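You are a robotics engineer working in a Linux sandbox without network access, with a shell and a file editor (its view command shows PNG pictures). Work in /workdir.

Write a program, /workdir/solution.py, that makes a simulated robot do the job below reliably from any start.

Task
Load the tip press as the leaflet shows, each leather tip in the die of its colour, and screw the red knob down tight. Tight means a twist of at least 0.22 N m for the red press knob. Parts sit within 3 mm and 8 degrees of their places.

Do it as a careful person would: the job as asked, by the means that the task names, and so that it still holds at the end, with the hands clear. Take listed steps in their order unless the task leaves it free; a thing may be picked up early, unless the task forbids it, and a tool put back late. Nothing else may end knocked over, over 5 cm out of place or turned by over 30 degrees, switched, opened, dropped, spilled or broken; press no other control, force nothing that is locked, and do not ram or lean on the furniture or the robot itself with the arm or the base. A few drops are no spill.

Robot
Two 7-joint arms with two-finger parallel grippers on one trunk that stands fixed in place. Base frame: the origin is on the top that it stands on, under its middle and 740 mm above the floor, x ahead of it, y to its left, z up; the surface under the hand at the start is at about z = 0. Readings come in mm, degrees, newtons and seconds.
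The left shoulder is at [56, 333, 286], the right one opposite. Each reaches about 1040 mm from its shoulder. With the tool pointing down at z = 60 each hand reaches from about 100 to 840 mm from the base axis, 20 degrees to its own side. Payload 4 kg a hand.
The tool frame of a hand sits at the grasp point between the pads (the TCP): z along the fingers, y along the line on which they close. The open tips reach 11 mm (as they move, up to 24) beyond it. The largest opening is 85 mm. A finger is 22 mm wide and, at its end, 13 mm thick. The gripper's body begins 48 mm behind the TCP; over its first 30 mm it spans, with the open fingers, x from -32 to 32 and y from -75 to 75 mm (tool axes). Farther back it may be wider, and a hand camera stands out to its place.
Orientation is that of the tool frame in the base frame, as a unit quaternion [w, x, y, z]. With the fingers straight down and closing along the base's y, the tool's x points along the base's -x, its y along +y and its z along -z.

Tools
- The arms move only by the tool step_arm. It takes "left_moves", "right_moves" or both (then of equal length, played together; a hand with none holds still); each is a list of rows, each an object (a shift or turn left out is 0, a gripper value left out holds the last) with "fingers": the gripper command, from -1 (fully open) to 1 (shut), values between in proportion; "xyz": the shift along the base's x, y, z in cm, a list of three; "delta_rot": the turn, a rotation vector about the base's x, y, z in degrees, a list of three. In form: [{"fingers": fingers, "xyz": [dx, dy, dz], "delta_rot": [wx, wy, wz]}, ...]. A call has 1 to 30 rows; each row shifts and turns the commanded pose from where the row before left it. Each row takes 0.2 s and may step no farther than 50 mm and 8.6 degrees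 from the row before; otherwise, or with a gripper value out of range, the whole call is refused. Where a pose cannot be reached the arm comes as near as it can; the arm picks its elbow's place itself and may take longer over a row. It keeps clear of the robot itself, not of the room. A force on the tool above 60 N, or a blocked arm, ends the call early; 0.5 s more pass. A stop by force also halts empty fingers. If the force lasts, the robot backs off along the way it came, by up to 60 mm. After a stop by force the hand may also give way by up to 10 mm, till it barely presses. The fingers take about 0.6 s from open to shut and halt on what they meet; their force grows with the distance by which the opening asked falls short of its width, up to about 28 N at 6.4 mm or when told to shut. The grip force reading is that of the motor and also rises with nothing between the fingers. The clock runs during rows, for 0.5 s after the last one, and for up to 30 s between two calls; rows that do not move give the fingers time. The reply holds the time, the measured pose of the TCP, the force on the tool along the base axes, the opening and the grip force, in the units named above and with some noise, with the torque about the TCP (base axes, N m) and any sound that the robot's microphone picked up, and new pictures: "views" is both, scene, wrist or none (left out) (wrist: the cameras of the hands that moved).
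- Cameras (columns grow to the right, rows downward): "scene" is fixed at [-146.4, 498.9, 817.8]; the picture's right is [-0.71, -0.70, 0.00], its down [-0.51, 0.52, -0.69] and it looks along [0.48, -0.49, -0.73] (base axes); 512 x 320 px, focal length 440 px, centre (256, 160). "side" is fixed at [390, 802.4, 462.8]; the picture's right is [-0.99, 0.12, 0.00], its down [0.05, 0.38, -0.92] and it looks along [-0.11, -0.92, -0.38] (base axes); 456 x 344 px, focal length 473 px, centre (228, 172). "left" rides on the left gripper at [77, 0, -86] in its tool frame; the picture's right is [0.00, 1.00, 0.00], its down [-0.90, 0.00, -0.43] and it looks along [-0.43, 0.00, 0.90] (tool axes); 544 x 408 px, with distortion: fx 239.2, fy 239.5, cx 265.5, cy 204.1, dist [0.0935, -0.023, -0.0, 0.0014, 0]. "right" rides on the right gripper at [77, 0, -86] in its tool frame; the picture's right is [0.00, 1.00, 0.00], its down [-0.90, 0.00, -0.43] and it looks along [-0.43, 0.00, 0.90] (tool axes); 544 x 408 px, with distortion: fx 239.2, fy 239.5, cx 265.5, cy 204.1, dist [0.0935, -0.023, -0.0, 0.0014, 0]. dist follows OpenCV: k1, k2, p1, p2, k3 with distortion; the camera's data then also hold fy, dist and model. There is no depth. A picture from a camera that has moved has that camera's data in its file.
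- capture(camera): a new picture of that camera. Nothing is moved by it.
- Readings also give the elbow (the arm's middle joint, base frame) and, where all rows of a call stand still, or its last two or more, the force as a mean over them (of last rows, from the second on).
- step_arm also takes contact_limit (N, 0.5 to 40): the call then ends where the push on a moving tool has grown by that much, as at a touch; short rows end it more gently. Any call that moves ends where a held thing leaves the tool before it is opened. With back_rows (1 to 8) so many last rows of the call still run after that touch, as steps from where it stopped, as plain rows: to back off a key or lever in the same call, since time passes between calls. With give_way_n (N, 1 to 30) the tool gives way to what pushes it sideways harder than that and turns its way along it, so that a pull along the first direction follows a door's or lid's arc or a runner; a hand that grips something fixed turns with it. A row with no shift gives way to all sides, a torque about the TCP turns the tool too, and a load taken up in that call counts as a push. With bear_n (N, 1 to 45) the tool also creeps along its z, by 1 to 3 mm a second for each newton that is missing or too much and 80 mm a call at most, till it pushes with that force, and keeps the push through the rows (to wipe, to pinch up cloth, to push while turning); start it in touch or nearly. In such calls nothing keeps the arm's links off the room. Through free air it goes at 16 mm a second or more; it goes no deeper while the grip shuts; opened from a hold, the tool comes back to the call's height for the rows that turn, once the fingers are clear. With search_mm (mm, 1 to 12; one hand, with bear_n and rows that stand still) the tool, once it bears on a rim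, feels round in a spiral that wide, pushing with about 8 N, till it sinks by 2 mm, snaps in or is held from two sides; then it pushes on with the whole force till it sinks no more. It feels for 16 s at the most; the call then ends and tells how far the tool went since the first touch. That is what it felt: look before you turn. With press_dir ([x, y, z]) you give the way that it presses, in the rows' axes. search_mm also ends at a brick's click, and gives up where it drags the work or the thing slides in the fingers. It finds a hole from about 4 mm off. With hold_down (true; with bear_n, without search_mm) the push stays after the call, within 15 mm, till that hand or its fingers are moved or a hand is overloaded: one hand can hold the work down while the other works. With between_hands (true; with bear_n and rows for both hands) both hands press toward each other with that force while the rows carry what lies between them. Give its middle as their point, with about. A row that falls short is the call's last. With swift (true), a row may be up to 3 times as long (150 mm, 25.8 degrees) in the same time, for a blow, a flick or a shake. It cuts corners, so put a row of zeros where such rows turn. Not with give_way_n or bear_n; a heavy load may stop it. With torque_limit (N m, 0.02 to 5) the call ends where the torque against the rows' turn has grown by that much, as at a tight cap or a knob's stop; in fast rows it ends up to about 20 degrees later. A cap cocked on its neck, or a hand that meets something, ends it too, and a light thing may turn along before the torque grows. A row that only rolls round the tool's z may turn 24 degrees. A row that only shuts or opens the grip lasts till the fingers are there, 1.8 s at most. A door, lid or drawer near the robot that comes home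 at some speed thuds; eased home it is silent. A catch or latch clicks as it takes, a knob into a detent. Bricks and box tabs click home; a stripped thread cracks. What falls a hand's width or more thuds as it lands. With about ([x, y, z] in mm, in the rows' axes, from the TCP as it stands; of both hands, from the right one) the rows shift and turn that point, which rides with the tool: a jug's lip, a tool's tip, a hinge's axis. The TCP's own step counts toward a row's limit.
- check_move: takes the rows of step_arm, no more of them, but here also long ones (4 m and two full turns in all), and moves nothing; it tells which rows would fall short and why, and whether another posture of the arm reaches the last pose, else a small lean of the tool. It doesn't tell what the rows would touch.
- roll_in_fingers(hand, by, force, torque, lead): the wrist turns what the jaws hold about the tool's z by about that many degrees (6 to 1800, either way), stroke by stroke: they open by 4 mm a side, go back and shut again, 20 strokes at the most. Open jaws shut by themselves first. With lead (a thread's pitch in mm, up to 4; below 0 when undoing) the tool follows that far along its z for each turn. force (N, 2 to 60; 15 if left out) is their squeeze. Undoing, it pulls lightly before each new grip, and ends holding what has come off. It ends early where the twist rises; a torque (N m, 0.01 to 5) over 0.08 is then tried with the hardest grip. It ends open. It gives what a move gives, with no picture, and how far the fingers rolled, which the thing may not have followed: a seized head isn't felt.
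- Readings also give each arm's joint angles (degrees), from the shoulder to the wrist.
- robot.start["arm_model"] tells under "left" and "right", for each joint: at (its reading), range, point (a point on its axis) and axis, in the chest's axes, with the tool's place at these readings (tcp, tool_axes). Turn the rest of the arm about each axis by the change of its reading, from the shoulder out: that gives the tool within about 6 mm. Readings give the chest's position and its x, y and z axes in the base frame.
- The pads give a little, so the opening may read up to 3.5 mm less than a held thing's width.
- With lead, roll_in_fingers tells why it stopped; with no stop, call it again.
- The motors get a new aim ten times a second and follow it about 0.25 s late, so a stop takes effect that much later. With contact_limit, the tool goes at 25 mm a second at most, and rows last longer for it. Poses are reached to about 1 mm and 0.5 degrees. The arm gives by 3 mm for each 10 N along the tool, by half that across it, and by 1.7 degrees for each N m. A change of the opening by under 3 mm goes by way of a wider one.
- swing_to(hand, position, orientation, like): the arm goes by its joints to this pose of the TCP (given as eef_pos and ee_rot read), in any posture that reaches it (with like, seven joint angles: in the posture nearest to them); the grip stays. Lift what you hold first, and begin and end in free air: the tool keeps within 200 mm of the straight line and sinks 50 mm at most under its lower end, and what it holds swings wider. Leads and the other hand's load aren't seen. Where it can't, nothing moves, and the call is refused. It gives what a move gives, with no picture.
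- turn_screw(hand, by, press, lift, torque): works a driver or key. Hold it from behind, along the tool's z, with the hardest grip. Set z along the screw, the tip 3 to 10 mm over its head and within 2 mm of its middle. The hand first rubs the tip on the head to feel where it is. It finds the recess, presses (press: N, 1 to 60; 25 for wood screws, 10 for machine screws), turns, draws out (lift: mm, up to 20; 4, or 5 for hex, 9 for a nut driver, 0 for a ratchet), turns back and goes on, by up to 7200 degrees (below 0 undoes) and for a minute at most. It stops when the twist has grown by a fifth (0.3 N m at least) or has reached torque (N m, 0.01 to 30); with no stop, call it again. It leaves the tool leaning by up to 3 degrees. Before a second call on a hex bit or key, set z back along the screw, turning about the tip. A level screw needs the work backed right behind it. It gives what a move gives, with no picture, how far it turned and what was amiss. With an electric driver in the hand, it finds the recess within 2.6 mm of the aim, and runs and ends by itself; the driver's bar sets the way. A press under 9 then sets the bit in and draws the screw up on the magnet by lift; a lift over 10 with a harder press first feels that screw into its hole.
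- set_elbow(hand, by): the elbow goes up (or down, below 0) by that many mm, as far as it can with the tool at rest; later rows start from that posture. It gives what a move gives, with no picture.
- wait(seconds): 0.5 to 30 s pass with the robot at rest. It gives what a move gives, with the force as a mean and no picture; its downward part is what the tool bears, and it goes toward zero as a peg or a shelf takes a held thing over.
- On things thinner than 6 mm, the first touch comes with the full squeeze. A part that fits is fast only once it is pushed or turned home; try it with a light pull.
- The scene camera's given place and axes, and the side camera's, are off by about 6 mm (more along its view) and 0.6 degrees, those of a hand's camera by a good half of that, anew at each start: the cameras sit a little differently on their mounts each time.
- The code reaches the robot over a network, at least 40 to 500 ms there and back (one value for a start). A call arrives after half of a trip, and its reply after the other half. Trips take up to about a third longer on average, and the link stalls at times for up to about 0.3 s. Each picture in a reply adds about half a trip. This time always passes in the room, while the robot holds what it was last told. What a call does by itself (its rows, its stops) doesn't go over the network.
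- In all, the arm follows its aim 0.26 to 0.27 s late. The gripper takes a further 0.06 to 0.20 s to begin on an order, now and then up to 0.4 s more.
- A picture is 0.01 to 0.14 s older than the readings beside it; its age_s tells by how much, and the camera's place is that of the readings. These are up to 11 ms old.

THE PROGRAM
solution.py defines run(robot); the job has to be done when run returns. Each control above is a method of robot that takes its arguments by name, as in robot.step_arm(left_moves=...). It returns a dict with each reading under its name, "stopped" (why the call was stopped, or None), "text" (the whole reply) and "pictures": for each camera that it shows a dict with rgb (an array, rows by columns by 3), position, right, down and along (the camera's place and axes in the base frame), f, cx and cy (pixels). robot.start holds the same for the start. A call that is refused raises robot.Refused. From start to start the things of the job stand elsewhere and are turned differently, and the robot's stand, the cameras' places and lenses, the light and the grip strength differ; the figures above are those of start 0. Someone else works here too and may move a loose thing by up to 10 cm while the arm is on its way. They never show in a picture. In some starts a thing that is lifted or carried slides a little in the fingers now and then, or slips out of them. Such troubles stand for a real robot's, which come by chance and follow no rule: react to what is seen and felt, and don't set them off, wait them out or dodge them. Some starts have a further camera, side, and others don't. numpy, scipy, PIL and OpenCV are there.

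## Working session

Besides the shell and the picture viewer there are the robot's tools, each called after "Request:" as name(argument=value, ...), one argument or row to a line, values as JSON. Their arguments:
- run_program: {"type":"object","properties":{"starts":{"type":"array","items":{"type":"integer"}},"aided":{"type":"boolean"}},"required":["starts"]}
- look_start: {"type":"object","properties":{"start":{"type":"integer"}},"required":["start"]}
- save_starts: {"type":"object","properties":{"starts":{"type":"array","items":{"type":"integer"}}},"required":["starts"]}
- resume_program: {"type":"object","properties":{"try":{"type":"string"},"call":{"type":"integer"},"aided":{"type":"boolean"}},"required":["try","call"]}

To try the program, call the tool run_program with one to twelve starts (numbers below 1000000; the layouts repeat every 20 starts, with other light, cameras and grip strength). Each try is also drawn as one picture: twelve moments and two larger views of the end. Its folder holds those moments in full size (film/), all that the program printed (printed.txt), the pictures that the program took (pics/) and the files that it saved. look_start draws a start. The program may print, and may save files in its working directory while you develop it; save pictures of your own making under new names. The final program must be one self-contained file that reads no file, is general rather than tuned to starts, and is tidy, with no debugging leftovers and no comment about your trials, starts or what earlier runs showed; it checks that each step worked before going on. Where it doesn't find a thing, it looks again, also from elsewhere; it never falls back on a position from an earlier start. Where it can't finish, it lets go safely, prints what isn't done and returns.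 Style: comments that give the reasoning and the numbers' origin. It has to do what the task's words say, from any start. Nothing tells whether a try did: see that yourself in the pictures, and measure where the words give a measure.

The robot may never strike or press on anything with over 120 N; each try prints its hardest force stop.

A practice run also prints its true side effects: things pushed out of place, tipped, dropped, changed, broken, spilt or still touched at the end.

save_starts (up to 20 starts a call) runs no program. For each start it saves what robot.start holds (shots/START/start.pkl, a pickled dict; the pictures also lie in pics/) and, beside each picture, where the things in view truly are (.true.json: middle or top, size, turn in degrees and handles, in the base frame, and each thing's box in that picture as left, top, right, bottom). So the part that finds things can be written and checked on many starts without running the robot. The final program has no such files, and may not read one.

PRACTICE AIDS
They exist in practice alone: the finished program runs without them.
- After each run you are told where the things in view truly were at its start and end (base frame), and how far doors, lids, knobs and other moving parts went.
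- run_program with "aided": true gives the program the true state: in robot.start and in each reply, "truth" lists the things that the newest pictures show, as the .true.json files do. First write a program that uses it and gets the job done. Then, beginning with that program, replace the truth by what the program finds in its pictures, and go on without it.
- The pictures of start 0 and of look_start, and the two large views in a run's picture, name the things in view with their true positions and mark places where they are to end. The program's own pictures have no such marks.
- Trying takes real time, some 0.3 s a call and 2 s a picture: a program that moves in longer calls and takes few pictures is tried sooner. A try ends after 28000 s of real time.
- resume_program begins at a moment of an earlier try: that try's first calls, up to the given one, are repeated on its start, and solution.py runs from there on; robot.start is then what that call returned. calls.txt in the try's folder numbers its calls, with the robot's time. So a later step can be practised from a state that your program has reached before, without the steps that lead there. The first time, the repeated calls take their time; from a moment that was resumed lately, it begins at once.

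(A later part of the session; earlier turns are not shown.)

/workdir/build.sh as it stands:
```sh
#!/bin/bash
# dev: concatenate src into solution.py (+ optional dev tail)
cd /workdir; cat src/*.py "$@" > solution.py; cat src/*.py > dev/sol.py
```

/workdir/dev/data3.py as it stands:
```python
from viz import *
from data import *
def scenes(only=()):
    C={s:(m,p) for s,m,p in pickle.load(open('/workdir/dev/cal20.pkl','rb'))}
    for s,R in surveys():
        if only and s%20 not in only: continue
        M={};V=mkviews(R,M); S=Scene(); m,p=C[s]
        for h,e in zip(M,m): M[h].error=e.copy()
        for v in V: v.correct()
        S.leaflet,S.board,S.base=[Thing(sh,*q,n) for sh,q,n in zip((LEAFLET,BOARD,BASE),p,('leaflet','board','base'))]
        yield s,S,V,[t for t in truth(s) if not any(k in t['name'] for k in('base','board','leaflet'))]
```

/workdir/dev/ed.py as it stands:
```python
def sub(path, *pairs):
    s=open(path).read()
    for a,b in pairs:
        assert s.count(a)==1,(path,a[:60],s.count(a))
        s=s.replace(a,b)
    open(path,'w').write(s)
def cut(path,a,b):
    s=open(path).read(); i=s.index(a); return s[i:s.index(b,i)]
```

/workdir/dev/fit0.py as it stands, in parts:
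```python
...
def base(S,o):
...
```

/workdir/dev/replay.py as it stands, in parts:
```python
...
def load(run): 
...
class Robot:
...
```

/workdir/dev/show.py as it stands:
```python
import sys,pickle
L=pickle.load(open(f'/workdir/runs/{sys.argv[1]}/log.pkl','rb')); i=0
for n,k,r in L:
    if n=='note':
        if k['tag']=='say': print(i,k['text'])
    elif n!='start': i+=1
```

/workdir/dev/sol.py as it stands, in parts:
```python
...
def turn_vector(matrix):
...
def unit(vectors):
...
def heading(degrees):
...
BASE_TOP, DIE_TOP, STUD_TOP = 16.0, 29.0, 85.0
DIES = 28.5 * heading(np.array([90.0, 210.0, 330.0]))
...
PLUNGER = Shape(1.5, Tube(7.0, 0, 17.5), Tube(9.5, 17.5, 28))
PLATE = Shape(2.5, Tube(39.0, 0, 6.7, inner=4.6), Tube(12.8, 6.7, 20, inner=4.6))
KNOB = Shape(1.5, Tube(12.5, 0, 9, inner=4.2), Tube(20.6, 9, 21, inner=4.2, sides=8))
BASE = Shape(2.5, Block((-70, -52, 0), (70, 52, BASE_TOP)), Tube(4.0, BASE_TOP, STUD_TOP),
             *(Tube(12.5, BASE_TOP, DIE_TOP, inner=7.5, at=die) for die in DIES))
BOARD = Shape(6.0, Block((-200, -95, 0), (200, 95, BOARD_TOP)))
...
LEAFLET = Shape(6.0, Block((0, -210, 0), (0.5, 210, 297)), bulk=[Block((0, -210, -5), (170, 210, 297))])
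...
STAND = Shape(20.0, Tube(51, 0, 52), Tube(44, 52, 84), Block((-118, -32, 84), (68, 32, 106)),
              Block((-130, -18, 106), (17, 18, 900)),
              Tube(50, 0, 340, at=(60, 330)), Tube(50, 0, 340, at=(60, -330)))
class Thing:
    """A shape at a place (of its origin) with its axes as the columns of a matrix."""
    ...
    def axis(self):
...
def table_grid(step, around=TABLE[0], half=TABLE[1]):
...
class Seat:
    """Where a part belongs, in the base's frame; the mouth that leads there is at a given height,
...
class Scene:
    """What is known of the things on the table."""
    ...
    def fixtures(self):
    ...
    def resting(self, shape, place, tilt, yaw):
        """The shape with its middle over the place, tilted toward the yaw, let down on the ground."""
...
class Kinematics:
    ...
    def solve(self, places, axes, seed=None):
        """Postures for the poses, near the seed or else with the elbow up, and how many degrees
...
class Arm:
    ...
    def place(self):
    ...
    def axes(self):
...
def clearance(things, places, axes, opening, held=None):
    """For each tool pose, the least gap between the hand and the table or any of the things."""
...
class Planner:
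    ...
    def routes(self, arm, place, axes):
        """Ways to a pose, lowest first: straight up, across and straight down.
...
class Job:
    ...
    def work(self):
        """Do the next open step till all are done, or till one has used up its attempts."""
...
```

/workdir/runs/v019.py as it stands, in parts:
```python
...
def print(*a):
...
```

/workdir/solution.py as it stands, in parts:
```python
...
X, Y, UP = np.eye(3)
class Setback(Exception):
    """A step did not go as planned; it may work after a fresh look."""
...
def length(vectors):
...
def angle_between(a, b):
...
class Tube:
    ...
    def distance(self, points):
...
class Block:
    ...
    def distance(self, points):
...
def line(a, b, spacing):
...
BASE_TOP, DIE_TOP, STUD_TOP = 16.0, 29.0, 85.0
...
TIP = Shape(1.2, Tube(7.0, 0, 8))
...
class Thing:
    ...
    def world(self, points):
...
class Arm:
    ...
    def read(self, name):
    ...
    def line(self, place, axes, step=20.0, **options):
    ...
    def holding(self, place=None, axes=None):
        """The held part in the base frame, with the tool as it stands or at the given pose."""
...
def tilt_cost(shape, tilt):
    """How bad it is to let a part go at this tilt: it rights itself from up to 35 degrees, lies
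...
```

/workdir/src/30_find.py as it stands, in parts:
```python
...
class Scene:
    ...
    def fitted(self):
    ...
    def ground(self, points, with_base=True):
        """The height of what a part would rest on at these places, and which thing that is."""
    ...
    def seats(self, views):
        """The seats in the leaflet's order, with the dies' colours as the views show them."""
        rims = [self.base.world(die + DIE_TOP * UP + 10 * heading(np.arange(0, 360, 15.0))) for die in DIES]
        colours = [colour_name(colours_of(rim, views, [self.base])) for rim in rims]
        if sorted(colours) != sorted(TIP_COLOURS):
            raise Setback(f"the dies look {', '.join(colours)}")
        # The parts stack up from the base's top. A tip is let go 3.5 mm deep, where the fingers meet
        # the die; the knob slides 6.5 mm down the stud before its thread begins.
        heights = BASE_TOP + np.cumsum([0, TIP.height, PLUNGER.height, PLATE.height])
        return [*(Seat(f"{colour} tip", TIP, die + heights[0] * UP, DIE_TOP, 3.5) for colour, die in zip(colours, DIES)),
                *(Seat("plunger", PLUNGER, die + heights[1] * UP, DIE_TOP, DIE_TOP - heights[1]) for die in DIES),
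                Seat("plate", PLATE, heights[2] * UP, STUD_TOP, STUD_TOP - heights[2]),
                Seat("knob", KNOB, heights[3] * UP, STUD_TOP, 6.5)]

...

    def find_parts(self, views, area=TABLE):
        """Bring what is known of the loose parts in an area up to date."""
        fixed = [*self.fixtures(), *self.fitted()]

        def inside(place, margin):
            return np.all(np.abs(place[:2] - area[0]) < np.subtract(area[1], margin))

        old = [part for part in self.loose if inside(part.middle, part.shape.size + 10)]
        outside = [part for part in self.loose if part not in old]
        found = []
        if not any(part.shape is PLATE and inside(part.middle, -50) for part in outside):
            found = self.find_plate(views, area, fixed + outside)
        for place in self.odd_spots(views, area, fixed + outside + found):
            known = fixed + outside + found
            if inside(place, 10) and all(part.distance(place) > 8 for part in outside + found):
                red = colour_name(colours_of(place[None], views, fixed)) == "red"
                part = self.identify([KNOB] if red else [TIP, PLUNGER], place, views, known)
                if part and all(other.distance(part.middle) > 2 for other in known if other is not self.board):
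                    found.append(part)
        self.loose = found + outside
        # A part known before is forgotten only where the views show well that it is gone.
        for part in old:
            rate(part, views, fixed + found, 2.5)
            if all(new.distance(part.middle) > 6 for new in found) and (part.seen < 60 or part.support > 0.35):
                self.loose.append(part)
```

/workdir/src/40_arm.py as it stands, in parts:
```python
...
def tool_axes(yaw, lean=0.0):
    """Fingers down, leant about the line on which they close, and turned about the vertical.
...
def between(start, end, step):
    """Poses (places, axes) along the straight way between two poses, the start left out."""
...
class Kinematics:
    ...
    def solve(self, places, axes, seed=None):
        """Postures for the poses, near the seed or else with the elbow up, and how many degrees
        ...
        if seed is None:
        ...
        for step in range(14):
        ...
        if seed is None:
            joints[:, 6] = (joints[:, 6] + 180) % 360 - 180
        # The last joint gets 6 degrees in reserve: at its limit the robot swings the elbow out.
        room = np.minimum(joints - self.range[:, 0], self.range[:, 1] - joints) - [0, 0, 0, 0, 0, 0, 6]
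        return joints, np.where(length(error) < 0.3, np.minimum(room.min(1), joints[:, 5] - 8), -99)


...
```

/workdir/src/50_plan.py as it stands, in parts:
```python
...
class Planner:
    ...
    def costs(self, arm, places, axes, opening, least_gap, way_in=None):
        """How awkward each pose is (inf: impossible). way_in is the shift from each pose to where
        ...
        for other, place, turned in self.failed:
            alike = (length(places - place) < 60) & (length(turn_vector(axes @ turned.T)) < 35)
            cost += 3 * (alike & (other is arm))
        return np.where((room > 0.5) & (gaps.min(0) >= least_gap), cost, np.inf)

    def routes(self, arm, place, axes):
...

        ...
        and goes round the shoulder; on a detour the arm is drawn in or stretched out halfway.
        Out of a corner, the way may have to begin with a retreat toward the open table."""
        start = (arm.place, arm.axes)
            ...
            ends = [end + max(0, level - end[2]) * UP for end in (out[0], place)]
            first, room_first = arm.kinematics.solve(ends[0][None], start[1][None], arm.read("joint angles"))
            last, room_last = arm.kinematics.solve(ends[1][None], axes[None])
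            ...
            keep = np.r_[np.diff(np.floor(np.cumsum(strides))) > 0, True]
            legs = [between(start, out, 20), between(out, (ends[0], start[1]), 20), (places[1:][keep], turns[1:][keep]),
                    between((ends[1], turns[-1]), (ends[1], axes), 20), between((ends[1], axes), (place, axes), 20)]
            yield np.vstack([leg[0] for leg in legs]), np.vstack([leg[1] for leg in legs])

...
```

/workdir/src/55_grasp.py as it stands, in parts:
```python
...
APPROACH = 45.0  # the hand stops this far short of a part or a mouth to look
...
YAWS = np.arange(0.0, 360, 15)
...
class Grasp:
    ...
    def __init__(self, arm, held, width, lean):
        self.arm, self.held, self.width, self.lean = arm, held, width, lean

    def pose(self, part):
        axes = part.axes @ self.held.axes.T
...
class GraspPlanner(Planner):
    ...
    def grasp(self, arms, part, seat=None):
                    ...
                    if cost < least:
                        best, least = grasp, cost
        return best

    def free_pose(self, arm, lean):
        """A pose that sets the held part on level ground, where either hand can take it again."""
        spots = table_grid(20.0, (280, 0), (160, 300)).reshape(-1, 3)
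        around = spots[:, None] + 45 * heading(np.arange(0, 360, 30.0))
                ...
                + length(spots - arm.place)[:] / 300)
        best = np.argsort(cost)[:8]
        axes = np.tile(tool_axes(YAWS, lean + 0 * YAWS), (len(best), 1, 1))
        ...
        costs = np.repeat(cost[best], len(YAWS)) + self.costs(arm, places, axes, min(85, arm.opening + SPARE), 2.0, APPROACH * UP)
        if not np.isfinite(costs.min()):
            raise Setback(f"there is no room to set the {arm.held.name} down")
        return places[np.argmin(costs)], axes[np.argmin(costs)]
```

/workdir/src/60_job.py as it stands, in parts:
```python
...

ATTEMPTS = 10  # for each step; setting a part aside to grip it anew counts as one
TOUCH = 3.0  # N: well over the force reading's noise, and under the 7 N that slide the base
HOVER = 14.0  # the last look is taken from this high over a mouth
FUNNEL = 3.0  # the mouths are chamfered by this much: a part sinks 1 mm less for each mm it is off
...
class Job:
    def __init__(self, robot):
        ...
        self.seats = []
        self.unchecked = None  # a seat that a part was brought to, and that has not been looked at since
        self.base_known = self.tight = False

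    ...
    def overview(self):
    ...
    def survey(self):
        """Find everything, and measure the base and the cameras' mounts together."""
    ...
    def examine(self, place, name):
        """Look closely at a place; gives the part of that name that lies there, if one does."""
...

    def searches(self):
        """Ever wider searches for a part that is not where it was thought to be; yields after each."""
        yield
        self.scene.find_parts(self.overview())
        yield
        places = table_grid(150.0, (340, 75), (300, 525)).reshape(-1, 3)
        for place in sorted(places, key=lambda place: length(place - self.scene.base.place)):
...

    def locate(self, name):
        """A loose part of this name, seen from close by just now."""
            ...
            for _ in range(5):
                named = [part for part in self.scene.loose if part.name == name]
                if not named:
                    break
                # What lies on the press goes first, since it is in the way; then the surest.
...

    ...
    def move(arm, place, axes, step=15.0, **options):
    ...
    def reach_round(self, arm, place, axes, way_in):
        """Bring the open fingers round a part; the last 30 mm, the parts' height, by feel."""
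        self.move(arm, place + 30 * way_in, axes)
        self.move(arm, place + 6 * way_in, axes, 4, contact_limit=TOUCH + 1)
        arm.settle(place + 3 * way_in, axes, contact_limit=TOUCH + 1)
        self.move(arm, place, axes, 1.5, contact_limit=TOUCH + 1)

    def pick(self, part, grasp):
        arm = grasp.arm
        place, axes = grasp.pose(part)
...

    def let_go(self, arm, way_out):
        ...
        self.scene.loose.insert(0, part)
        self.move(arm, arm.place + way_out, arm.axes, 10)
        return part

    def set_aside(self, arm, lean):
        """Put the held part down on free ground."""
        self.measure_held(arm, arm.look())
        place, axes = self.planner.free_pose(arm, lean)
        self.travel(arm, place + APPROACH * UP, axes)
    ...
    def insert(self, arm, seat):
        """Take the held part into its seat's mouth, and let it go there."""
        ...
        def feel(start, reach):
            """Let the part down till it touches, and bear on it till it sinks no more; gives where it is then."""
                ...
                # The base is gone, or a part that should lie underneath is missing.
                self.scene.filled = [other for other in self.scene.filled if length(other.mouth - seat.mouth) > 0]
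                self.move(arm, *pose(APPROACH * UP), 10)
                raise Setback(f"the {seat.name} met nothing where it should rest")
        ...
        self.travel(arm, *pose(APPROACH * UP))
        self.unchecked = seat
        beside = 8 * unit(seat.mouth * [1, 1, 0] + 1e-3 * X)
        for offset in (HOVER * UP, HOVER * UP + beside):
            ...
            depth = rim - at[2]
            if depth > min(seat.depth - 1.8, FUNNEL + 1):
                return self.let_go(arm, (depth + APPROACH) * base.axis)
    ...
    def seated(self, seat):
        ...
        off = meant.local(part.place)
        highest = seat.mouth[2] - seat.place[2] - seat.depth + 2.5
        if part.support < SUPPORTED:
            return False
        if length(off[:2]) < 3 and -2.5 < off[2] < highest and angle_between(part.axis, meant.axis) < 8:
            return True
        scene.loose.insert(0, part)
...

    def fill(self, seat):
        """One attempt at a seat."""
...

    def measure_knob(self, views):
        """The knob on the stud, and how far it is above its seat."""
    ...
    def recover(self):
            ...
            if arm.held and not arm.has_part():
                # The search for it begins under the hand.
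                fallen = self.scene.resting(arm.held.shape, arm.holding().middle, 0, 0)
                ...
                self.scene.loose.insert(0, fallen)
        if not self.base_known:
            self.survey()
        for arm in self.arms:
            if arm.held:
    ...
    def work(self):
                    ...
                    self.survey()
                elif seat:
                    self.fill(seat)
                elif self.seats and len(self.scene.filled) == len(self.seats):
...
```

```bash
cd /workdir && PYTHONPATH=dev python3 - <<'EOF'
from ed import *
P='src/30_find.py'
sub(P,("DIE_TOP, 3.5) for","DIE_TOP, 4.0) for"),
("DIE_TOP, DIE_TOP - heights[1])","DIE_TOP, 6.0)"),
(cut(P,"        # The parts stack up","        heights ="),'''        # The parts stack up from the base's top. A tip goes 4 mm into its die before the fingers meet
        # the rim, a plunger 6 mm; the knob slides 6.5 mm down the stud before its thread begins.
'''),
(cut(P,"                if part and all(other.distance","        # A part known before"),'''                if part and self.has_room(part, known):
                    found.append(part)
        self.loose = found + outside
'''),
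("    def find_parts(self","""    def has_room(self, part, things):
        return all(thing.distance(part.middle) > 2 for thing in things if thing is not self.board)

    def find_parts(self"""),
("(part.seen < 60 or part.support > 0.35):","self.has_room(part, fixed) and (part.seen < 60 or part.support > 0.35):"))
P='src/60_job.py'
sub(P,(cut(P,"        self.unchecked = None","        self.base_known ="),'''        self.unchecked = []  # seats that may have gained or lost their part since they were last looked at
        self.dropped_over = []  # places where a part has left the fingers
        self.out_of_reach = []  # places of parts for which there was no grasp
'''),
(cut(P,"    def searches(self)","        self.scene.find_parts(self.overview())"),'''    def searches(self):
        """Ever wider searches for a part that is not where it was thought to be; yields after each."""
        while self.dropped_over:
            self.examine(self.dropped_over.pop(), None)
        yield
'''),
("""                named = [part for part in self.scene.loose if part.name == name]
""","""                named = [part for part in self.scene.loose
                         if part.name == name and all(length(part.middle - place) > 10 for place in self.out_of_reach)]
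"""),
(cut(P,'        """Bring the open fingers round','    def pick(self'),'''        """Bring the open fingers round a part; the last 30 mm, the parts' height, by feel.

        Each stretch starts from the measured pose, which takes out what the joints' friction left."""
        self.move(arm, place + 30 * way_in, axes)
        for height, step in ((7, 4), (3, 2), (0, 1.5)):
            self.move(arm, place + height * way_in, axes, step, contact_limit=TOUCH + 1)

'''),
("""        self.move(arm, arm.place + way_out, arm.axes, 10)
        return part
""","""        place = arm.place + way_out
        # The robot stops once if it notices only now that the part is gone.
        if arm.line(place, arm.axes, 10):
            self.move(arm, place, arm.axes, 10)
"""),
("        self.unchecked = seat\n","        self.doubt([seat])\n"),
("""                self.scene.filled = [other for other in self.scene.filled if length(other.mouth - seat.mouth) > 0]
""","""                self.doubt(self.scene.filled)
"""),
("min(seat.depth - 1.8, FUNNEL + 1)","min(seat.depth - 2, FUNNEL + 1)"),
("""        if length(off[:2]) < 3 and -2.5 < off[2] < highest and angle_between(part.axis, meant.axis) < 8:
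""","""        # The die or the stud sets its place exactly; the limits only allow for the fit's errors.
        if length(off[:2]) < 6 and -4 < off[2] < highest and angle_between(part.axis, meant.axis) < 14:
"""),
("seat.depth + 2.5","seat.depth + 4"),
(cut(P,"    def fill(self","    def measure_knob"),'''    def doubt(self, seats):
        """Have the seats looked at again, but for those whose part lies under another."""
        for seat in seats:
            top = self.scene.base.world(seat.place + (seat.shape.height + 2) * UP)
            if seat not in self.unchecked and all(part.distance(top) > 0 for part in self.scene.fitted()):
                self.unchecked.append(seat)

    def check(self, seat):
        filled = self.scene.filled
        if seat in filled:
            filled.remove(seat)
        seated = self.seated(seat)
        self.unchecked.remove(seat)
        if not seated:
            raise Setback(f"the {seat.name} is not in its seat")
        filled.append(seat)

    def fill(self, seat):
        """One attempt at a seat: take its part there or, if it lies badly, set it aside more upright."""
        part = self.locate(seat.name)
        grasp = tilt_cost(part.shape, angle_between(part.axis, UP)) < 3.5 and self.planner.grasp(self.arms, part, seat)
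        if grasp:
            self.pick(part, grasp)
            return self.insert(grasp.arm, seat)
        grasp = self.planner.grasp(self.arms, part)
        if not grasp:
            self.out_of_reach.append(part.middle)
            raise Setback(f"no hand can grip the {part.name} at {np.round(part.middle)}")
        self.pick(part, grasp)
        self.set_aside(grasp.arm, grasp.lean)

'''),
(cut(P,"                # The search for it begins","        if not self.base_known:\n            self.survey()\n        for"),'''                under = arm.holding().middle * [1, 1, 0]
                self.dropped_over.append(under + (self.scene.ground(under)[0] + 5) * UP)
                arm.held = None
                if self.scene.base.distance(under) < 60:  # it may have knocked others out
                    self.doubt([seat for seat in self.scene.filled if seat.shape is not TIP])
'''),
("""                elif seat:
""","""                elif self.unchecked:
                    self.check(self.unchecked[0])
                elif seat:
"""),
("ATTEMPTS = 10  # for each step; setting a part aside to grip it anew counts as one","ATTEMPTS = 16  # for each step; setting a part aside to grip it anew and checking a seat count too"))
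EOF
./build.sh dev/log_tail.py dev/trace_tail.py; python3 -c "import ast;ast.parse(open('solution.py').read())"
```

```text
(no output)
```

Request:
run_program(
  starts=[11,5,14,19,7,12],
  aided=true,
)

```text
start 11: the program ran to its end; ended at 1761 s after 827 calls; force stops 0; side effects: none; picture: runs/023_start11/film.png
truly, at the start (base frame, mm): tip press base middle [294.0, 89.0, 52.0], turned 18.0 degrees; blue leather tip middle [169.0, 257.0, 4.0], turned 119.0 degrees; brass plunger middle [77.0, 100.0, 14.0], turned -47.0 degrees; brown leather tip middle [433.0, 161.0, 4.0], turned 81.0 degrees; brass plunger middle [159.0, -31.0, 14.0], turned -18.0 degrees; black leather tip middle [329.0, 200.0, 13.0], turned -16.0 degrees; brass plunger middle [452.0, 35.0, 14.0], turned -31.0 degrees; pressure plate middle [271.0, -130.0, 19.0], turned 75.0 degrees; red press knob middle [153.0, 138.0, 11.0], turned 66.0 degrees; tip press leaflet middle [569.0, 76.0, 133.0], turned -96.0 degrees; tip press board middle [318.0, 40.0, 5.0], turned -90.0 degrees
truly, at the end (base frame, mm): tip press base middle [294.0, 89.0, 52.0], turned 18.0 degrees; blue leather tip middle [275.0, 68.0, 29.0], turned 120.0 degrees; brass plunger middle [286.0, 116.0, 47.0], turned 16.0 degrees; brass plunger middle [275.0, 68.0, 47.0], turned -31.0 degrees; brass plunger middle [321.0, 83.0, 47.0], turned 48.0 degrees; pressure plate middle [294.0, 89.0, 71.0], turned 128.0 degrees; red press knob middle [294.0, 89.0, 91.0], turned -1.0 degrees
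set aside plunger [ 361.2 -221.5   12.7] lean 45.0 tilt 90
Setback: the left hand was stopped: it fell short.
Setback: the left hand did not get to [ 348. -231.   74.]: no way there is free.
set aside plunger [ 359.9 -219.3    9. ] lean 0.0 tilt 90
set aside plunger [ 360.  -220.8    9.9] lean 0.0 tilt 90
set aside plunger [ 359.3 -219.9    9.6] lean 0.0 tilt 90
set aside plunger [ 361.3 -220.4    9.3] lean 0.0 tilt 90
Setback: the right hand was stopped: stopped in row 3 (right hand): the held thing left the tool; the commanded pose is now the measured one.
set aside plunger [ 419.  -239.9   15.3] lean 45.0 tilt 0
Done: the press is loaded and its knob is tight.

start 5: the program ran to its end; ended at 1483 s after 603 calls; force stops 0; side effects: none; picture: runs/023_start5/film.png
truly, at the start (base frame, mm): tip press base middle [179.0, 190.0, 47.0], turned -87.0 degrees; blue leather tip middle [276.0, 177.0, 4.0], turned -100.0 degrees; brass plunger middle [213.0, 2.0, 23.0], turned -79.0 degrees; brass plunger middle [54.0, -89.0, 14.0], turned 169.0 degrees; black leather tip middle [299.0, 114.0, 13.0], turned -22.0 degrees; brass plunger middle [209.0, -112.0, 23.0], turned -79.0 degrees; pressure plate middle [81.0, -224.0, 10.0], turned -104.0 degrees; red press knob middle [75.0, 99.0, 11.0], turned 122.0 degrees; tip press leaflet middle [469.0, -33.0, 133.0], turned -92.0 degrees; tip press board middle [230.0, -73.0, 5.0], turned -93.0 degrees
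truly, at the end (base frame, mm): tip press base middle [177.0, 192.0, 47.0], turned -87.0 degrees; brass plunger middle [205.0, 194.0, 42.0], turned 29.0 degrees; brass plunger middle [162.0, 216.0, 41.0], turned -131.0 degrees; brass plunger middle [164.0, 168.0, 44.0], turned 43.0 degrees; pressure plate middle [177.0, 194.0, 66.0], turned -173.0 degrees; red press knob middle [177.0, 195.0, 87.0], turned 113.0 degrees
set aside brown tip [259.6 -59.7  13.8] lean 0.0 tilt 0
Setback: the right hand did not get to [207. 196. 107.]: stopped in row 11 (right hand): the held thing left the tool; the commanded pose is now the measured one.
Setback: the left hand did not get to [  71. -206.   77.]: no way there is free.
Done: the press is loaded and its knob is tight.

start 14: the program ran to its end; ended at 1157 s after 555 calls; force stops 0; side effects: none; picture: runs/023_start14/film.png
truly, at the start (base frame, mm): tip press base middle [300.0, -27.0, 52.0], turned 118.0 degrees; blue leather tip middle [142.0, 51.0, 4.0], turned -98.0 degrees; brass plunger middle [91.0, 113.0, 14.0], turned -26.0 degrees; brown leather tip middle [129.0, -69.0, 4.0], turned 58.0 degrees; brass plunger middle [200.0, 229.0, 14.0], turned 7.0 degrees; black leather tip middle [86.0, -45.0, 4.0], turned 37.0 degrees; brass plunger middle [260.0, 193.0, 9.0], turned 168.0 degrees; pressure plate middle [325.0, -213.0, 19.0], turned 28.0 degrees; red press knob middle [223.0, -201.0, 20.0], turned 80.0 degrees; tip press leaflet middle [500.0, -16.0, 133.0], turned -89.0 degrees; tip press board middle [279.0, -31.0, 5.0], turned -91.0 degrees
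truly, at the end (base frame, mm): tip press base middle [300.0, -27.0, 52.0], turned 118.0 degrees; brass plunger middle [323.0, -41.0, 47.0], turned -134.0 degrees; brown leather tip middle [275.0, -40.0, 29.0], turned -65.0 degrees; brass plunger middle [275.0, -41.0, 47.0], turned 50.0 degrees; black leather tip middle [301.0, 1.0, 29.0], turned -109.0 degrees; brass plunger middle [301.0, 1.0, 47.0], turned -12.0 degrees; pressure plate middle [300.0, -28.0, 71.0], turned 42.0 degrees; red press knob middle [300.0, -27.0, 91.0], turned 58.0 degrees
set aside black tip [240.5  99.3  13. ] lean -30.0 tilt 0
set aside plunger [259.4 118.8  25.8] lean 45.0 tilt 15
Done: the press is loaded and its knob is tight.

start 19: the program ran to its end; ended at 1331 s after 608 calls; force stops 0; side effects: none; picture: runs/023_start19/film.png
truly, at the start (base frame, mm): tip press base middle [263.0, -10.0, 52.0], turned -90.0 degrees; blue leather tip middle [103.0, 12.0, 4.0], turned 24.0 degrees; brass plunger middle [185.0, 124.0, 23.0], turned 10.0 degrees; brown leather tip middle [88.0, 147.0, 4.0], turned 25.0 degrees; brass plunger middle [225.0, 180.0, 23.0], turned -177.0 degrees; black leather tip middle [278.0, 87.0, 13.0], turned -47.0 degrees; brass plunger middle [186.0, 215.0, 9.0], turned -14.0 degrees; pressure plate middle [322.0, -198.0, 19.0], turned 25.0 degrees; red press knob middle [92.0, -99.0, 11.0], turned -136.0 degrees; tip press leaflet middle [537.0, 11.0, 133.0], turned -79.0 degrees; tip press board middle [268.0, -10.0, 5.0], turned -90.0 degrees
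truly, at the end (base frame, mm): tip press base middle [263.0, -10.0, 52.0], turned -90.0 degrees; blue leather tip middle [249.0, 14.0, 29.0], turned -153.0 degrees; brass plunger middle [249.0, 14.0, 47.0], turned 85.0 degrees; brown leather tip middle [291.0, -10.0, 29.0], turned -56.0 degrees; brass plunger middle [291.0, -10.0, 47.0], turned 18.0 degrees; brass plunger middle [249.0, -34.0, 47.0], turned -42.0 degrees; pressure plate middle [263.0, -11.0, 71.0], turned 25.0 degrees; red press knob middle [263.0, -10.0, 91.0], turned -144.0 degrees; cue butt leaflet middle [549.0, 903.0, 513.0], turned -90.0 degrees
Setback: the left hand was stopped: stopped in row 3 (left hand): the held thing left the tool; the commanded pose is now the measured one.
set aside blue tip [321.5 280.3   4. ] lean 15.0 tilt 0
set aside plunger [280.  140.4  22.1] lean 45.0 tilt 15
Done: the press is loaded and its knob is tight.

start 7: the program ran to its end; ended at 534 s after 230 calls; force stops 0; side effects: none; picture: runs/023_start7/film.png
truly, at the start (base frame, mm): tip press base middle [184.0, 67.0, 52.0], turned -125.0 degrees; blue leather tip middle [294.0, 137.0, 13.0], turned -32.0 degrees; brass plunger middle [278.0, 330.0, 14.0], turned 26.0 degrees; brown leather tip middle [249.0, 370.0, 4.0], turned -16.0 degrees; brass plunger middle [7.0, 101.0, 14.0], turned -154.0 degrees; black leather tip middle [299.0, 66.0, 13.0], turned 118.0 degrees; brass plunger middle [156.0, 194.0, 23.0], turned 13.0 degrees; pressure plate middle [279.0, -101.0, 19.0], turned -43.0 degrees; red press knob middle [129.0, -130.0, 11.0], turned -42.0 degrees; tip press leaflet middle [487.0, 39.0, 133.0], turned -92.0 degrees; tip press board middle [218.0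, 90.0, 5.0], turned -90.0 degrees
truly, at the end (base frame, mm): tip press base middle [184.0, 67.0, 52.0], turned -125.0 degrees; brass plunger middle [278.0, 330.0, 14.0], turned 26.0 degrees; brown leather tip middle [249.0, 370.0, 4.0], turned -16.0 degrees; brass plunger middle [7.0, 101.0, 14.0], turned -154.0 degrees; black leather tip middle [299.0, 66.0, 13.0], turned 118.0 degrees; brass plunger middle [156.0, 194.0, 23.0], turned 13.0 degrees; pressure plate middle [279.0, -101.0, 19.0], turned -43.0 degrees; red press knob middle [129.0, -130.0, 11.0], turned -42.0 degrees
Setback: the right hand did not get to [248. 370.  74.]: no way there is free.
Setback: the right hand did not get to [248. 370.  74.]: no way there is free.
Setback: the right hand did not get to [248. 369.  74.]: no way there is free.
Setback: the right hand did not get to [248. 369.  74.]: no way there is free.
Setback: the right hand did not get to [248. 369.  74.]: no way there is free.
Setback: the right hand did not get to [248. 369.  74.]: no way there is free.
Setback: the right hand did not get to [248. 369.  74.]: no way there is free.
Setback: the right hand did not get to [248. 370.  74.]: no way there is free.
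Setback: the right hand did not get to [248. 369.  74.]: no way there is free.
Setback: the right hand did not get to [248. 369.  74.]: no way there is free.
Setback: the right hand did not get to [248. 370.  74.]: no way there is free.
Setback: the right hand did not get to [248. 370.  74.]: no way there is free.
Setback: the right hand did not get to [248. 370.  74.]: no way there is free.
Setback: the right hand did not get to [248. 369.  74.]: no way there is free.
Setback: the right hand did not get to [248. 370.  74.]: no way there is free.
Setback: the right hand did not get to [249. 370.  74.]: no way there is free.
Not done: brown tip, blue tip, black tip, plunger, plunger, plunger, plate, knob still to be put in, and the knob is not tight.

start 12: the program ran to its end; ended at 981 s after 487 calls; force stops 0; side effects: none; picture: runs/023_start12/film.png
truly, at the start (base frame, mm): tip press base middle [223.0, -27.0, 49.0], turned -149.0 degrees; blue leather tip middle [413.0, 198.0, 4.0], turned 23.0 degrees; brass plunger middle [397.0, 17.0, 23.0], turned 167.0 degrees; brown leather tip middle [155.0, -173.0, 4.0], turned 148.0 degrees; brass plunger middle [385.0, 111.0, 23.0], turned -51.0 degrees; black leather tip middle [260.0, 248.0, 4.0], turned -72.0 degrees; brass plunger middle [415.0, -36.0, 23.0], turned 2.0 degrees; pressure plate middle [394.0, -211.0, 19.0], turned 180.0 degrees; red press knob middle [305.0, 101.0, 20.0], turned -92.0 degrees; tip press leaflet middle [573.0, 70.0, 133.0], turned -95.0 degrees; tip press board middle [329.0, -19.0, 5.0], turned -90.0 degrees
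truly, at the end (base frame, mm): tip press base middle [221.0, -30.0, 49.0], turned -150.0 degrees; brass plunger middle [235.0, -6.0, 45.0], turned -103.0 degrees; brown leather tip middle [237.0, -54.0, 27.0], turned 120.0 degrees; brass plunger middle [235.0, -54.0, 45.0], turned 54.0 degrees; black leather tip middle [195.0, -30.0, 24.0], turned -120.0 degrees; brass plunger middle [194.0, -30.0, 42.0], turned -72.0 degrees; pressure plate middle [219.0, -30.0, 68.0], turned -178.0 degrees; red press knob middle [218.0, -30.0, 88.0], turned -97.0 degrees; cue butt leaflet middle [598.0, 903.0, 513.0], turned -90.0 degrees
Done: the press is loaded and its knob is tight.
```

```bash
cd /workdir; cat > dev/checks.py <<'EOF'
import sys,pickle,collections,re
L=[e for e in pickle.load(open(f'/workdir/runs/{sys.argv[1]}/log.pkl','rb')) if e[0]!='note']
C=collections.OrderedDict()
for i,(n,k,r) in enumerate(L):
    t=r.get('text','')+r.get('refused','')
    if n=='check_move' and 'every row' not in t: C.setdefault(re.sub(r'row [\d, -]+|short by.*?degrees','',t)[:170],[]).append(i)
    elif 'out of reach' in t: print(i,[l for l in t.split('\n') if 'out of reach' in l][0][:200])
for k,v in C.items(): print(len(v),v[:4],k)
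EOF
for s in 7 11 5; do echo == $s; python3 dev/checks.py 023_start$s | head -12; done; python3 dev/show.py 023_start11 | grep -v "base shift\|held shift\|feel\|seated" | cut -c1-120 | sed -n 12,36p
```

```text
== 7
12 left hand out of reach, approached as far as the arm can: row 1
28 right hand out of reach, approached as far as the arm can: row 1
38 right hand out of reach, approached as far as the arm can: row 1
51 right hand out of reach, approached as far as the arm can: row 1
60 left hand out of reach, approached as far as the arm can: row 1
76 left hand out of reach, approached as far as the arm can: row 1
99 left hand out of reach, approached as far as the arm can: row 1
109 left hand out of reach, approached as far as the arm can: row 1
138 left hand out of reach, approached as far as the arm can: row 1
148 left hand out of reach, approached as far as the arm can: row 1
177 left hand out of reach, approached as far as the arm can: row 1
206 left hand out of reach, approached as far as the arm can: row 1
== 11
12 left hand out of reach, approached as far as the arm can: row 1
28 right hand out of reach, approached as far as the arm can: row 1
50 right hand out of reach, approached as far as the arm can: row 1
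58 left hand out of reach, approached as far as the arm can: row 1
68 left hand out of reach, approached as far as the arm can: row 1
72 left hand out of reach, approached as far as the arm can: row 1
86 left hand out of reach, approached as far as the arm can: row 1
105 right hand out of reach, approached as far as the arm can: row 1
119 left hand out of reach, approached as far as the arm can: row 1
125 left hand out of reach, approached as far as the arm can: row 1
156 left hand out of reach, approached as far as the arm can: row 1
207 right hand out of reach, approached as far as the arm can: row 1
== 5
31 right hand out of reach, approached as far as the arm can: row 1
45 right hand out of reach, approached as far as the arm can: row 1
64 left hand out of reach, approached as far as the arm can: row 1
75 left hand out of reach, approached as far as the arm can: row 1
98 left hand out of reach, approached as far as the arm can: row 1
124 left hand out of reach, approached as far as the arm can: row 1
166 right hand out of reach, approached as far as the arm can: row 1
224 right hand out of reach, approached as far as the arm can: row 1
254 left hand out of reach, approached as far as the arm can: row 1
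263 left hand out of reach, approached as far as the arm can: row 1
278 right hand out of reach, approached as far as the arm can: row 1
344 left hand out of reach, approached as far as the arm can: row 1
363 set aside plunger [ 361.2 -221.5   12.7] lean 45.0 tilt 90
371 located plunger [158.5 -32.5  13.9] tilt 0 0.62
381 picked left held [-0.4  0.  41. ] lam 0 w 19.0 sup 0.6
456 located plunger [ 359.2 -216.4    8.8] tilt 82 0.59
467 !! Setback: the left hand was stopped: it fell short.
479 located plunger [ 358.8 -216.5    8.8] tilt 82 0.52
483 !! Setback: the left hand did not get to [ 348. -231.   74.]: no way there is free.
489 located plunger [ 359.  -216.6    8.8] tilt 82 0.52
499 picked right held [23.3  0.  23.3] lam 90 w 19.0 sup 0.76
506 set aside plunger [ 359.9 -219.3    9. ] lean 0.0 tilt 90
513 located plunger [ 363.3 -218.7    8.9] tilt 82 0.6
523 picked right held [21.8  0.  23.1] lam 90 w 18.6 sup 0.62
530 set aside plunger [ 360.  -220.8    9.9] lean 0.0 tilt 90
537 located plunger [ 361.2 -219.7    8.9] tilt 82 0.58
547 picked right held [23.8  0.  23.3] lam 90 w 18.8 sup 0.7
554 set aside plunger [ 359.3 -219.9    9.6] lean 0.0 tilt 90
561 located plunger [ 362.4 -219.     8.9] tilt 82 0.59
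571 picked right held [22.3  0.  23.3] lam 90 w 18.9 sup 0.6
578 set aside plunger [ 361.3 -220.4    9.3] lean 0.0 tilt 90
585 located plunger [ 362.2 -219.2    8.9] tilt 82 0.56
595 !! Setback: the right hand was stopped: stopped in row 3 (right hand): the held thing left the tool; the commanded p
610 located plunger [ 407.1 -203.6    8.7] tilt 82 0.67
620 picked right held [-12.4   0.   36.6] lam 45 w 18.8 sup 0.8
628 set aside plunger [ 419.  -239.9   15.3] lean 45.0 tilt 0
635 located plunger [ 419.2 -239.3   13.9] tilt 0 0.67
```

```bash
cd /workdir && sed -i "s/elif 'out of reach' in t:/elif 'out of reach' in t and n=='step_arm':/" dev/checks.py; for s in 7 11 5; do echo == $s; python3 dev/checks.py 023_start$s | head -8; done; python3 dev/calls.py 023_start7 11 12 2 | grep -v "^left\|^right\|^chest" | cut -c1-250;  python3 dev/calls.py 023_start7 11 12 2 | grep  "reach\|elbow" | cut -c1-250; python3 dev/calls.py 023_start11 460 468 | cut -c1-200
```

```text
== 7
== 11
467 left hand out of reach, approached as far as the arm can: row 1 (row 1: joint 4 at its end (1 is at the shoulder); short by 4.0 mm and 0.0 degrees)
3 [186, 187, 188] right hand would fall short: (: the arm would meet the other arm; ; another posture of the arm reaches the last pose)
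== 5
11 l 16 rows [   0.6 -199.4   -0.8]  t 38.6 pos [357.8  51.1 229.7] F [ 0.  -0.1 -0.4] w 85.0 J [ 19  21 -33  99  13  63 120] 
    t: 38.6
12 set_elbow {'hand': 'left', 'by': 200} 40.2 
left_elbow: [199.7, 286.6, 679.0]
right_elbow: [123.3, -382.5, 698.5]
12 set_elbow {'hand': 'left', 'by': 200} 40.2 
460 swing_to {'hand': 'right', 'position': [380.0, -560.0, 340.0]} 939.3 
461 check_move {'left_moves': [{'xyz': [0.0018895875413761586, -1.999999107364522, 0.0], 'delta_rot': [0.0, 0.0, 0.0]}, {'xyz': [0.003779175082758002, -3.999998214729055, 0.0], 'delta_rot': [0.0, 0.0,
462 l 30 rows [ 130.2 -546.   -94. ]  t 946.8 pos [510.4  14.6 242.6] F [-0.6  0.6 -0.5] w 33.3 J [45 48 -6 51 27 98 71] 
463 l 22 rows [-161.5 -245.  -171. ]  t 954.1 pos [ 349.2 -230.    72.9] F [ 0.3 -0.9  0.3] w 33.3 J [ 80  84  57  12 -24 110  62] 
464 set_elbow {'hand': 'left', 'by': 200} 955.6 
465 capture {'camera': 'left'} None 
466 l 3 rows [ -2.5  -3.6 -14.8]  t 960.5 pos [ 345.2 -230.9   57.6] F [0.3 0.1 0. ] w 33.3 J [ 76  88 -30   2  60 113  54] 
467 l 7 rows [  1.5  -2.8 -22.1] {'cont': 4.0} t 961.5 pos [ 345.3 -230.9   57.9] F [ 0.1  0.8 -0.6] w 33.3 J [ 76  88 -30   2  60 113  54] 
468 l 5 rows [ 0.  0. 30.] {'cont': 15} t 964.5 pos [ 345.9 -230.6   87.9] F [0.  0.8 1.1] w 33.3 J [ 76  86 -30   1  60 116  56] 
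```

```bash
cd /workdir/dev && cat > rp.py <<'EOF'
"""replay RUN with its own solution up to the first Setback containing TEXT; pickles the job -> /tmp/job.pkl"""
import sys,pickle,importlib.util
import replay
run,text=sys.argv[1:3]; nth=int(sys.argv[3]) if len(sys.argv)>3 else 1
src=open(f'/workdir/runs/{run}/solution.py').read().split('# ---- dev only')[0]
import types
m=types.ModuleType('sol'); sys.modules['sol']=m; exec(compile(src,'solution','exec'),m.__dict__)
class Stop(BaseException): pass
def pr(s):
    global nth
    print(s[:150])
    if text in s:
        nth-=1
        if not nth: raise Stop()
m.print=pr
R=replay.Robot(run); J=m.Job(R)
try: J.work()
except Stop: pass
except replay.End as e: print(e)
for a in J.arms: a.robot=None; a.readings.pop('pictures',None)
pickle.dump(J,open(f'/tmp/job_{run}.pkl','wb')); print('call',R.i)
EOF
python3 rp.py 023_start7 "no way"; cat > jb.py <<'EOF'
from viz import *
import sol,sys
np.set_printoptions(precision=1,suppress=True,linewidth=200)
SH={'tip':TIP,'plunger':PLUNGER,'plate':PLATE,'knob':KNOB,'base':BASE,'board':BOARD,'leaflet':LEAFLET,'':STAND}
def job(run):
    J=pickle.load(open(f'/tmp/job_{run}.pkl','rb')); S=J.scene
    for t in [*S.fixtures(),*S.loose,*J.seats,*[a.held for a in J.arms if a.held]]: t.shape=SH[t.name.split(' ')[-1]]
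    for a in J.arms: a.can_follow=lambda *x: True
    return J
EOF
cat > t28.py <<'EOF'
from jb import *
J=job('023_start7'); arm,place,axes=J.planner.failed[-1]
print(arm.place,place,axes[:,2],arm.kinematics.solve(place[None],axes[None]),arm.kinematics.range.T)
for z in (0,50,100,160,230): print(z,*arm.kinematics.solve(place[None]+z*UP,axes[None]))
things=J.scene.things()
for P,T in J.planner.routes(arm,place,axes):
    c=clearance(things,P,T,arm.opening); print(len(P),P[:,2].max().round(),c.min().round(1),P[c.argmin()],c[-1].round(1))
EOF
python3 t28.py | head -30
```

```text
Setback: the right hand did not get to [248. 370.  74.]: no way there is free.
call 85
[ 379.8 -561.   340.2] [248.1 369.9  73.8] [ 0. -0. -1.] (array([[74.9, 77.4,  0.1, 11.6, -0.1, 91. , 45.2]]), array([9.6])) [[-175. -126. -175.    2. -175. -117. -175.]
 [ 175.  126.  175.  145.  175.  117.  175.]]
0 [[74.9 77.4  0.1 11.6 -0.1 91.  45.2]] [9.6]
50 [[74.9 76.5  0.   4.6 -0.  98.6 45.2]] [-99.]
100 [[74.9 70.9 -0.   9.1  0.1 99.8 45.3]] [-99.]
160 [[ 74.9  81.    0.9 -25.   -0.9 122.9  45.3]] [-99.]
230 [[ 74.8  76.2   1.5 -25.   -1.4 127.4  45.4]] [-99.]
66 340.0 -78.3 [543.  142.1 182.5] 30.0
60 340.0 -35.6 [518.7  -3.9 237. ] 30.0
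72 342.0 -88.0 [600.7 131.6 151. ] 30.0
64 340.0 -68.1 [536.9 133.7 196.1] 30.0
58 340.0 -19.8 [471.5 117.4 213.3] 30.0
71 345.0 -87.9 [577.7 153.7 157.1] 30.0
```

```bash
cd /workdir && PYTHONPATH=dev python3 - <<'EOF'
from ed import *
P='src/40_arm.py'
sub(P,("""        each stays clear of the joints' limits and of a straight wrist (negative: out of reach).\"\"\"""","""        each stays clear of the joints' limits and of a straight wrist (negative: out of reach).\"\"\""""),
(cut(P,"        # The last joint gets","        return joints, np.where"),'''        # The last joint gets 6 degrees in reserve: at its limit the robot swings the elbow out.
        # The elbow gets 16: a straighter arm has only a few mm of reach left.
        room = np.minimum(joints - self.range[:, 0] - [0, 0, 0, 16, 0, 0, 0], self.range[:, 1] - joints) - [0, 0, 0, 0, 0, 0, 6]
'''))
P='src/50_plan.py'
sub(P,(cut(P,"        Out of a corner","            first, room_first"),'''        In a corner or at arm's length, the way up or down may have to be nearer the open table."""
        start, middle = (arm.place, arm.axes), arm.rest_pose[0] * [1, 0.25, 1]
        for retreats, detour, level in itertools.product(((0, 0), (60, 0), (0, 80), (60, 80)), (0, 30, -30), (0, 120, 170, 230, 300)):
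            feet = [end + retreat * unit((middle - end) * [1, 1, 0]) for end, retreat in zip((start[0], place), retreats)]
            ends = [foot + max(0, level - foot[2]) * UP for foot in feet]
'''),
(cut(P,"            legs = [between(start, out","            yield np.vstack"),'''            rise = [start, (feet[0], start[1]), (ends[0], start[1])]
            fall = [(ends[1], turns[-1]), (ends[1], axes), (feet[1], axes), (place, axes)]
            legs = [*(between(a, b, 20) for a, b in zip(rise, rise[1:])), (places[1:][keep], turns[1:][keep]),
                    *(between(a, b, 20) for a, b in zip(fall, fall[1:]))]
'''),
(cut(P,"            alike = (length(places - place)","        return np.where((room > 0.5)"),'''            alike = length(turn_vector(axes @ turned.T)) < 35
            cost += (1.5 + 2 * alike) * (length(places - place) < 60) * (other is arm)
'''))
P='src/55_grasp.py'
sub(P,("        self.arm, self.held, self.width, self.lean = arm, held, width, lean\n","        self.arm, self.held, self.width, self.lean = arm, held, width, lean\n        self.cost = np.inf\n"),
("                        best, least = grasp, cost\n","                        best, least, grasp.cost = grasp, cost, cost\n"),
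("spots = table_grid(20.0, (280, 0), (160, 300))","spots = table_grid(30.0, (285, 0), (165, 300))"),
("best = np.argsort(cost)[:8]","best = np.argsort(cost)[:12]"),
("""        if not np.isfinite(costs.min()):
            raise Setback(f"there is no room""","""        tops = axes @ arm.held.axis
        if 45 < angle_between(tops[0], UP) < 150:
            # It will lie on its side. To stand it up, a hand must then lean over its top end.
            yaws = np.degrees(np.arctan2(tops[:, 1], tops[:, 0]))
            over = np.repeat(spots[best], len(YAWS), 0) + 25 * heading(yaws) + 35 * UP
            costs += np.min([self.costs(hand, over, tool_axes(yaws + flip, lean + 0 * yaws), 35, 2.0, APPROACH * UP)
                             for hand in arms for flip, lean in ((0, 45), (180, -45))], 0).clip(0, 9)
        if not np.isfinite(costs.min()):
            raise Setback(f"there is no room"""),
("    def free_pose(self, arm, lean):","    def free_pose(self, arms, arm, lean):"))
P='src/60_job.py'
sub(P,("free_pose(arm, lean)","free_pose(self.arms, arm, lean)"),
(cut(P,"        grasp = tilt_cost(part.shape","    def measure_knob"),'''        grasp = tilt_cost(part.shape, angle_between(part.axis, UP)) < 3.5 and self.planner.grasp(self.arms, part, seat)
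        if not grasp or grasp.cost > AWKWARD:
            aside = self.planner.grasp(self.arms, part)
            if aside and (not grasp or aside.cost + AWKWARD < grasp.cost):
                self.pick(part, aside)
                return self.set_aside(aside.arm, aside.lean)
        if not grasp:
            self.out_of_reach.append(part.middle)
            raise Setback(f"no hand can grip the {part.name} at {np.round(part.middle)}")
        self.pick(part, grasp)
        self.insert(grasp.arm, seat)

'''),
("TOUCH = 3.0 ","AWKWARD = 7.0  # what it is worth, in the planner's costs, not to have to set a part aside first\nTOUCH = 3.0 "))
EOF
./build.sh dev/log_tail.py dev/trace_tail.py; cat dev/t20.py | head -50
```

```text
from data3 import *
from replay import Robot
import time,sys
np.set_printoptions(precision=1,suppress=True,linewidth=200)
R=Robot('013_start42')
for s,S,V,T in scenes([int(a) for a in sys.argv[1:]]):
    J=Job(R); J.scene=S; J.planner=GraspPlanner(S); S.find_parts(V); seats=S.seats(V); o=f'{s%20}: '
    for seat in seats:
        c=[p for p in S.loose if p.name==seat.name]
        if not c: o+=' | none'; continue
        part=c[0]; t0=time.time(); tilt=angle_between(part.axis,UP)
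        g=tilt_cost(part.shape,tilt)<3.5 and J.planner.grasp(J.arms,part,seat); how=''
        if not g:
            g=J.planner.grasp(J.arms,part); how=f' ASIDE tilt{tilt:.0f}'
            if g:
                g.arm.held=g.held; g.arm.readings[g.arm.side+'_gripper_width']=g.width; pl,ax=J.planner.free_pose(g.arm,g.lean); h=g.arm.holding(pl,ax); g.arm.held=None
                how+=f' w{g.width} picklean{angle_between(g.pose(part)[1][:,2],-UP):.0f} lean{g.lean} -> {h.middle} tilt{angle_between(h.axis,UP):.0f}'
        o+=f' | {part.name[:3]}'+(f' {g.arm.side[0]} {angle_between(g.held.axis,-UP):.0f}' if g else f' NONE {part.middle}')+how+(f' t{time.time()-t0:.0f}' if time.time()-t0>3 else '')
        S.loose.remove(part); S.filled.append(seat)
    print(o,flush=True)
```

```bash
cd /workdir/dev && cat > t20.py <<'EOF'
from data3 import *
from replay import Robot
import time,sys,os,pickle
np.set_printoptions(precision=0,suppress=True,linewidth=200)
R=Robot('013_start42')
SH={'tip':TIP,'plunger':PLUNGER,'plate':PLATE,'knob':KNOB,'base':BASE,'board':BOARD,'leaflet':LEAFLET,'':STAND}
def cached(n):
    f=f'/workdir/dev/cache/scene{n}.pkl'; os.makedirs('cache',exist_ok=True)
    if not os.path.exists(f):
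        for s,S,V,T in scenes([n]):
            S.find_parts(V); pickle.dump(([(t.name,t.place,t.axes) for t in S.things()],[x.name.split()[0] for x in S.seats(V)[:3]]),open(f,'wb'))
    ts,cols=pickle.load(open(f,'rb')); S=Scene()
    for n,p,a in ts[1:]:
        t=Thing(SH[n.split(' ')[-1]],p,a,n)
        if n in('base','board','leaflet'): setattr(S,n,t)
        else: S.loose.append(t)
    h=BASE_TOP+np.cumsum([0,8,28,20.])
    seats=[*(Seat(f"{c} tip",TIP,d+h[0]*UP,DIE_TOP,4.0) for c,d in zip(cols,DIES)),*(Seat("plunger",PLUNGER,d+h[1]*UP,DIE_TOP,6.0) for d in DIES),Seat("plate",PLATE,h[2]*UP,STUD_TOP,STUD_TOP-h[2]),Seat("knob",KNOB,h[3]*UP,STUD_TOP,6.5)]
    J=Job(R); J.scene=S; J.planner=GraspPlanner(S); J.seats=seats
    for a in J.arms: a.readings[a.side+'_joint angles']=a.kinematics.solve(a.rest_pose[0][None],a.rest_pose[1][None])[0][0]
    return J
def plan(J,part,seat):
    S=J.scene; o=''
    for _ in range(5):
        tilt=angle_between(part.axis,UP)
        g=tilt_cost(part.shape,tilt)<3.5 and J.planner.grasp(J.arms,part,seat)
        if not g or g.cost>AWKWARD:
            a=J.planner.grasp(J.arms,part)
            if a and (not g or a.cost+AWKWARD<g.cost):
                a.arm.held=a.held; a.arm.readings[a.arm.side+'_gripper_width']=a.width; S.loose.remove(part)
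                pl,ax=J.planner.free_pose(J.arms,a.arm,a.lean); h=a.arm.holding(pl,ax); a.arm.held=None; t=angle_between(h.axis,UP)
                o+=f'[{a.arm.side[0]}{a.cost:.0f} t{tilt:.0f}>{t:.0f}]'
                if part.shape is TIP: t=min(t,180-t)
                name=part.name; part=S.resting(part.shape,h.middle,0 if t<40 else 180 if t>150 else 82 if part.shape is PLUNGER else 90,np.degrees(np.arctan2(h.axis[1],h.axis[0]))); part.name=name; S.loose.append(part); continue
        S.loose.remove(part)
        return o+(f'{g.arm.side[0]}{g.cost:.0f}' if g else f'NONE{part.middle}')
    S.loose.remove(part); return o+'LOOP'
if __name__=='__main__':
  for n in map(int,sys.argv[1:]):
    J=cached(n); S=J.scene; o=f'{n}:'; t0=time.time()
    for seat in J.seats:
        c=[p for p in S.loose if p.name==seat.name]
        o+=' '+(plan(J,c[0],seat) if c else 'none'); S.filled.append(seat)
    print(o,f'{time.time()-t0:.0f}s',flush=True)
EOF
grep -n "def scenes" -A12 data3.py | head -30
```

```text
3:def scenes(only=()):
4-    C={s:(m,p) for s,m,p in pickle.load(open('/workdir/dev/cal20.pkl','rb'))}
5-    for s,R in surveys():
6-        if only and s%20 not in only: continue
7-        M={};V=mkviews(R,M); S=Scene(); m,p=C[s]
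8-        for h,e in zip(M,m): M[h].error=e.copy()
9-        for v in V: v.correct()
10-        S.leaflet,S.board,S.base=[Thing(sh,*q,n) for sh,q,n in zip((LEAFLET,BOARD,BASE),p,('leaflet','board','base'))]
11-        yield s,S,V,[t for t in truth(s) if not any(k in t['name'] for k in('base','board','leaflet'))]
```

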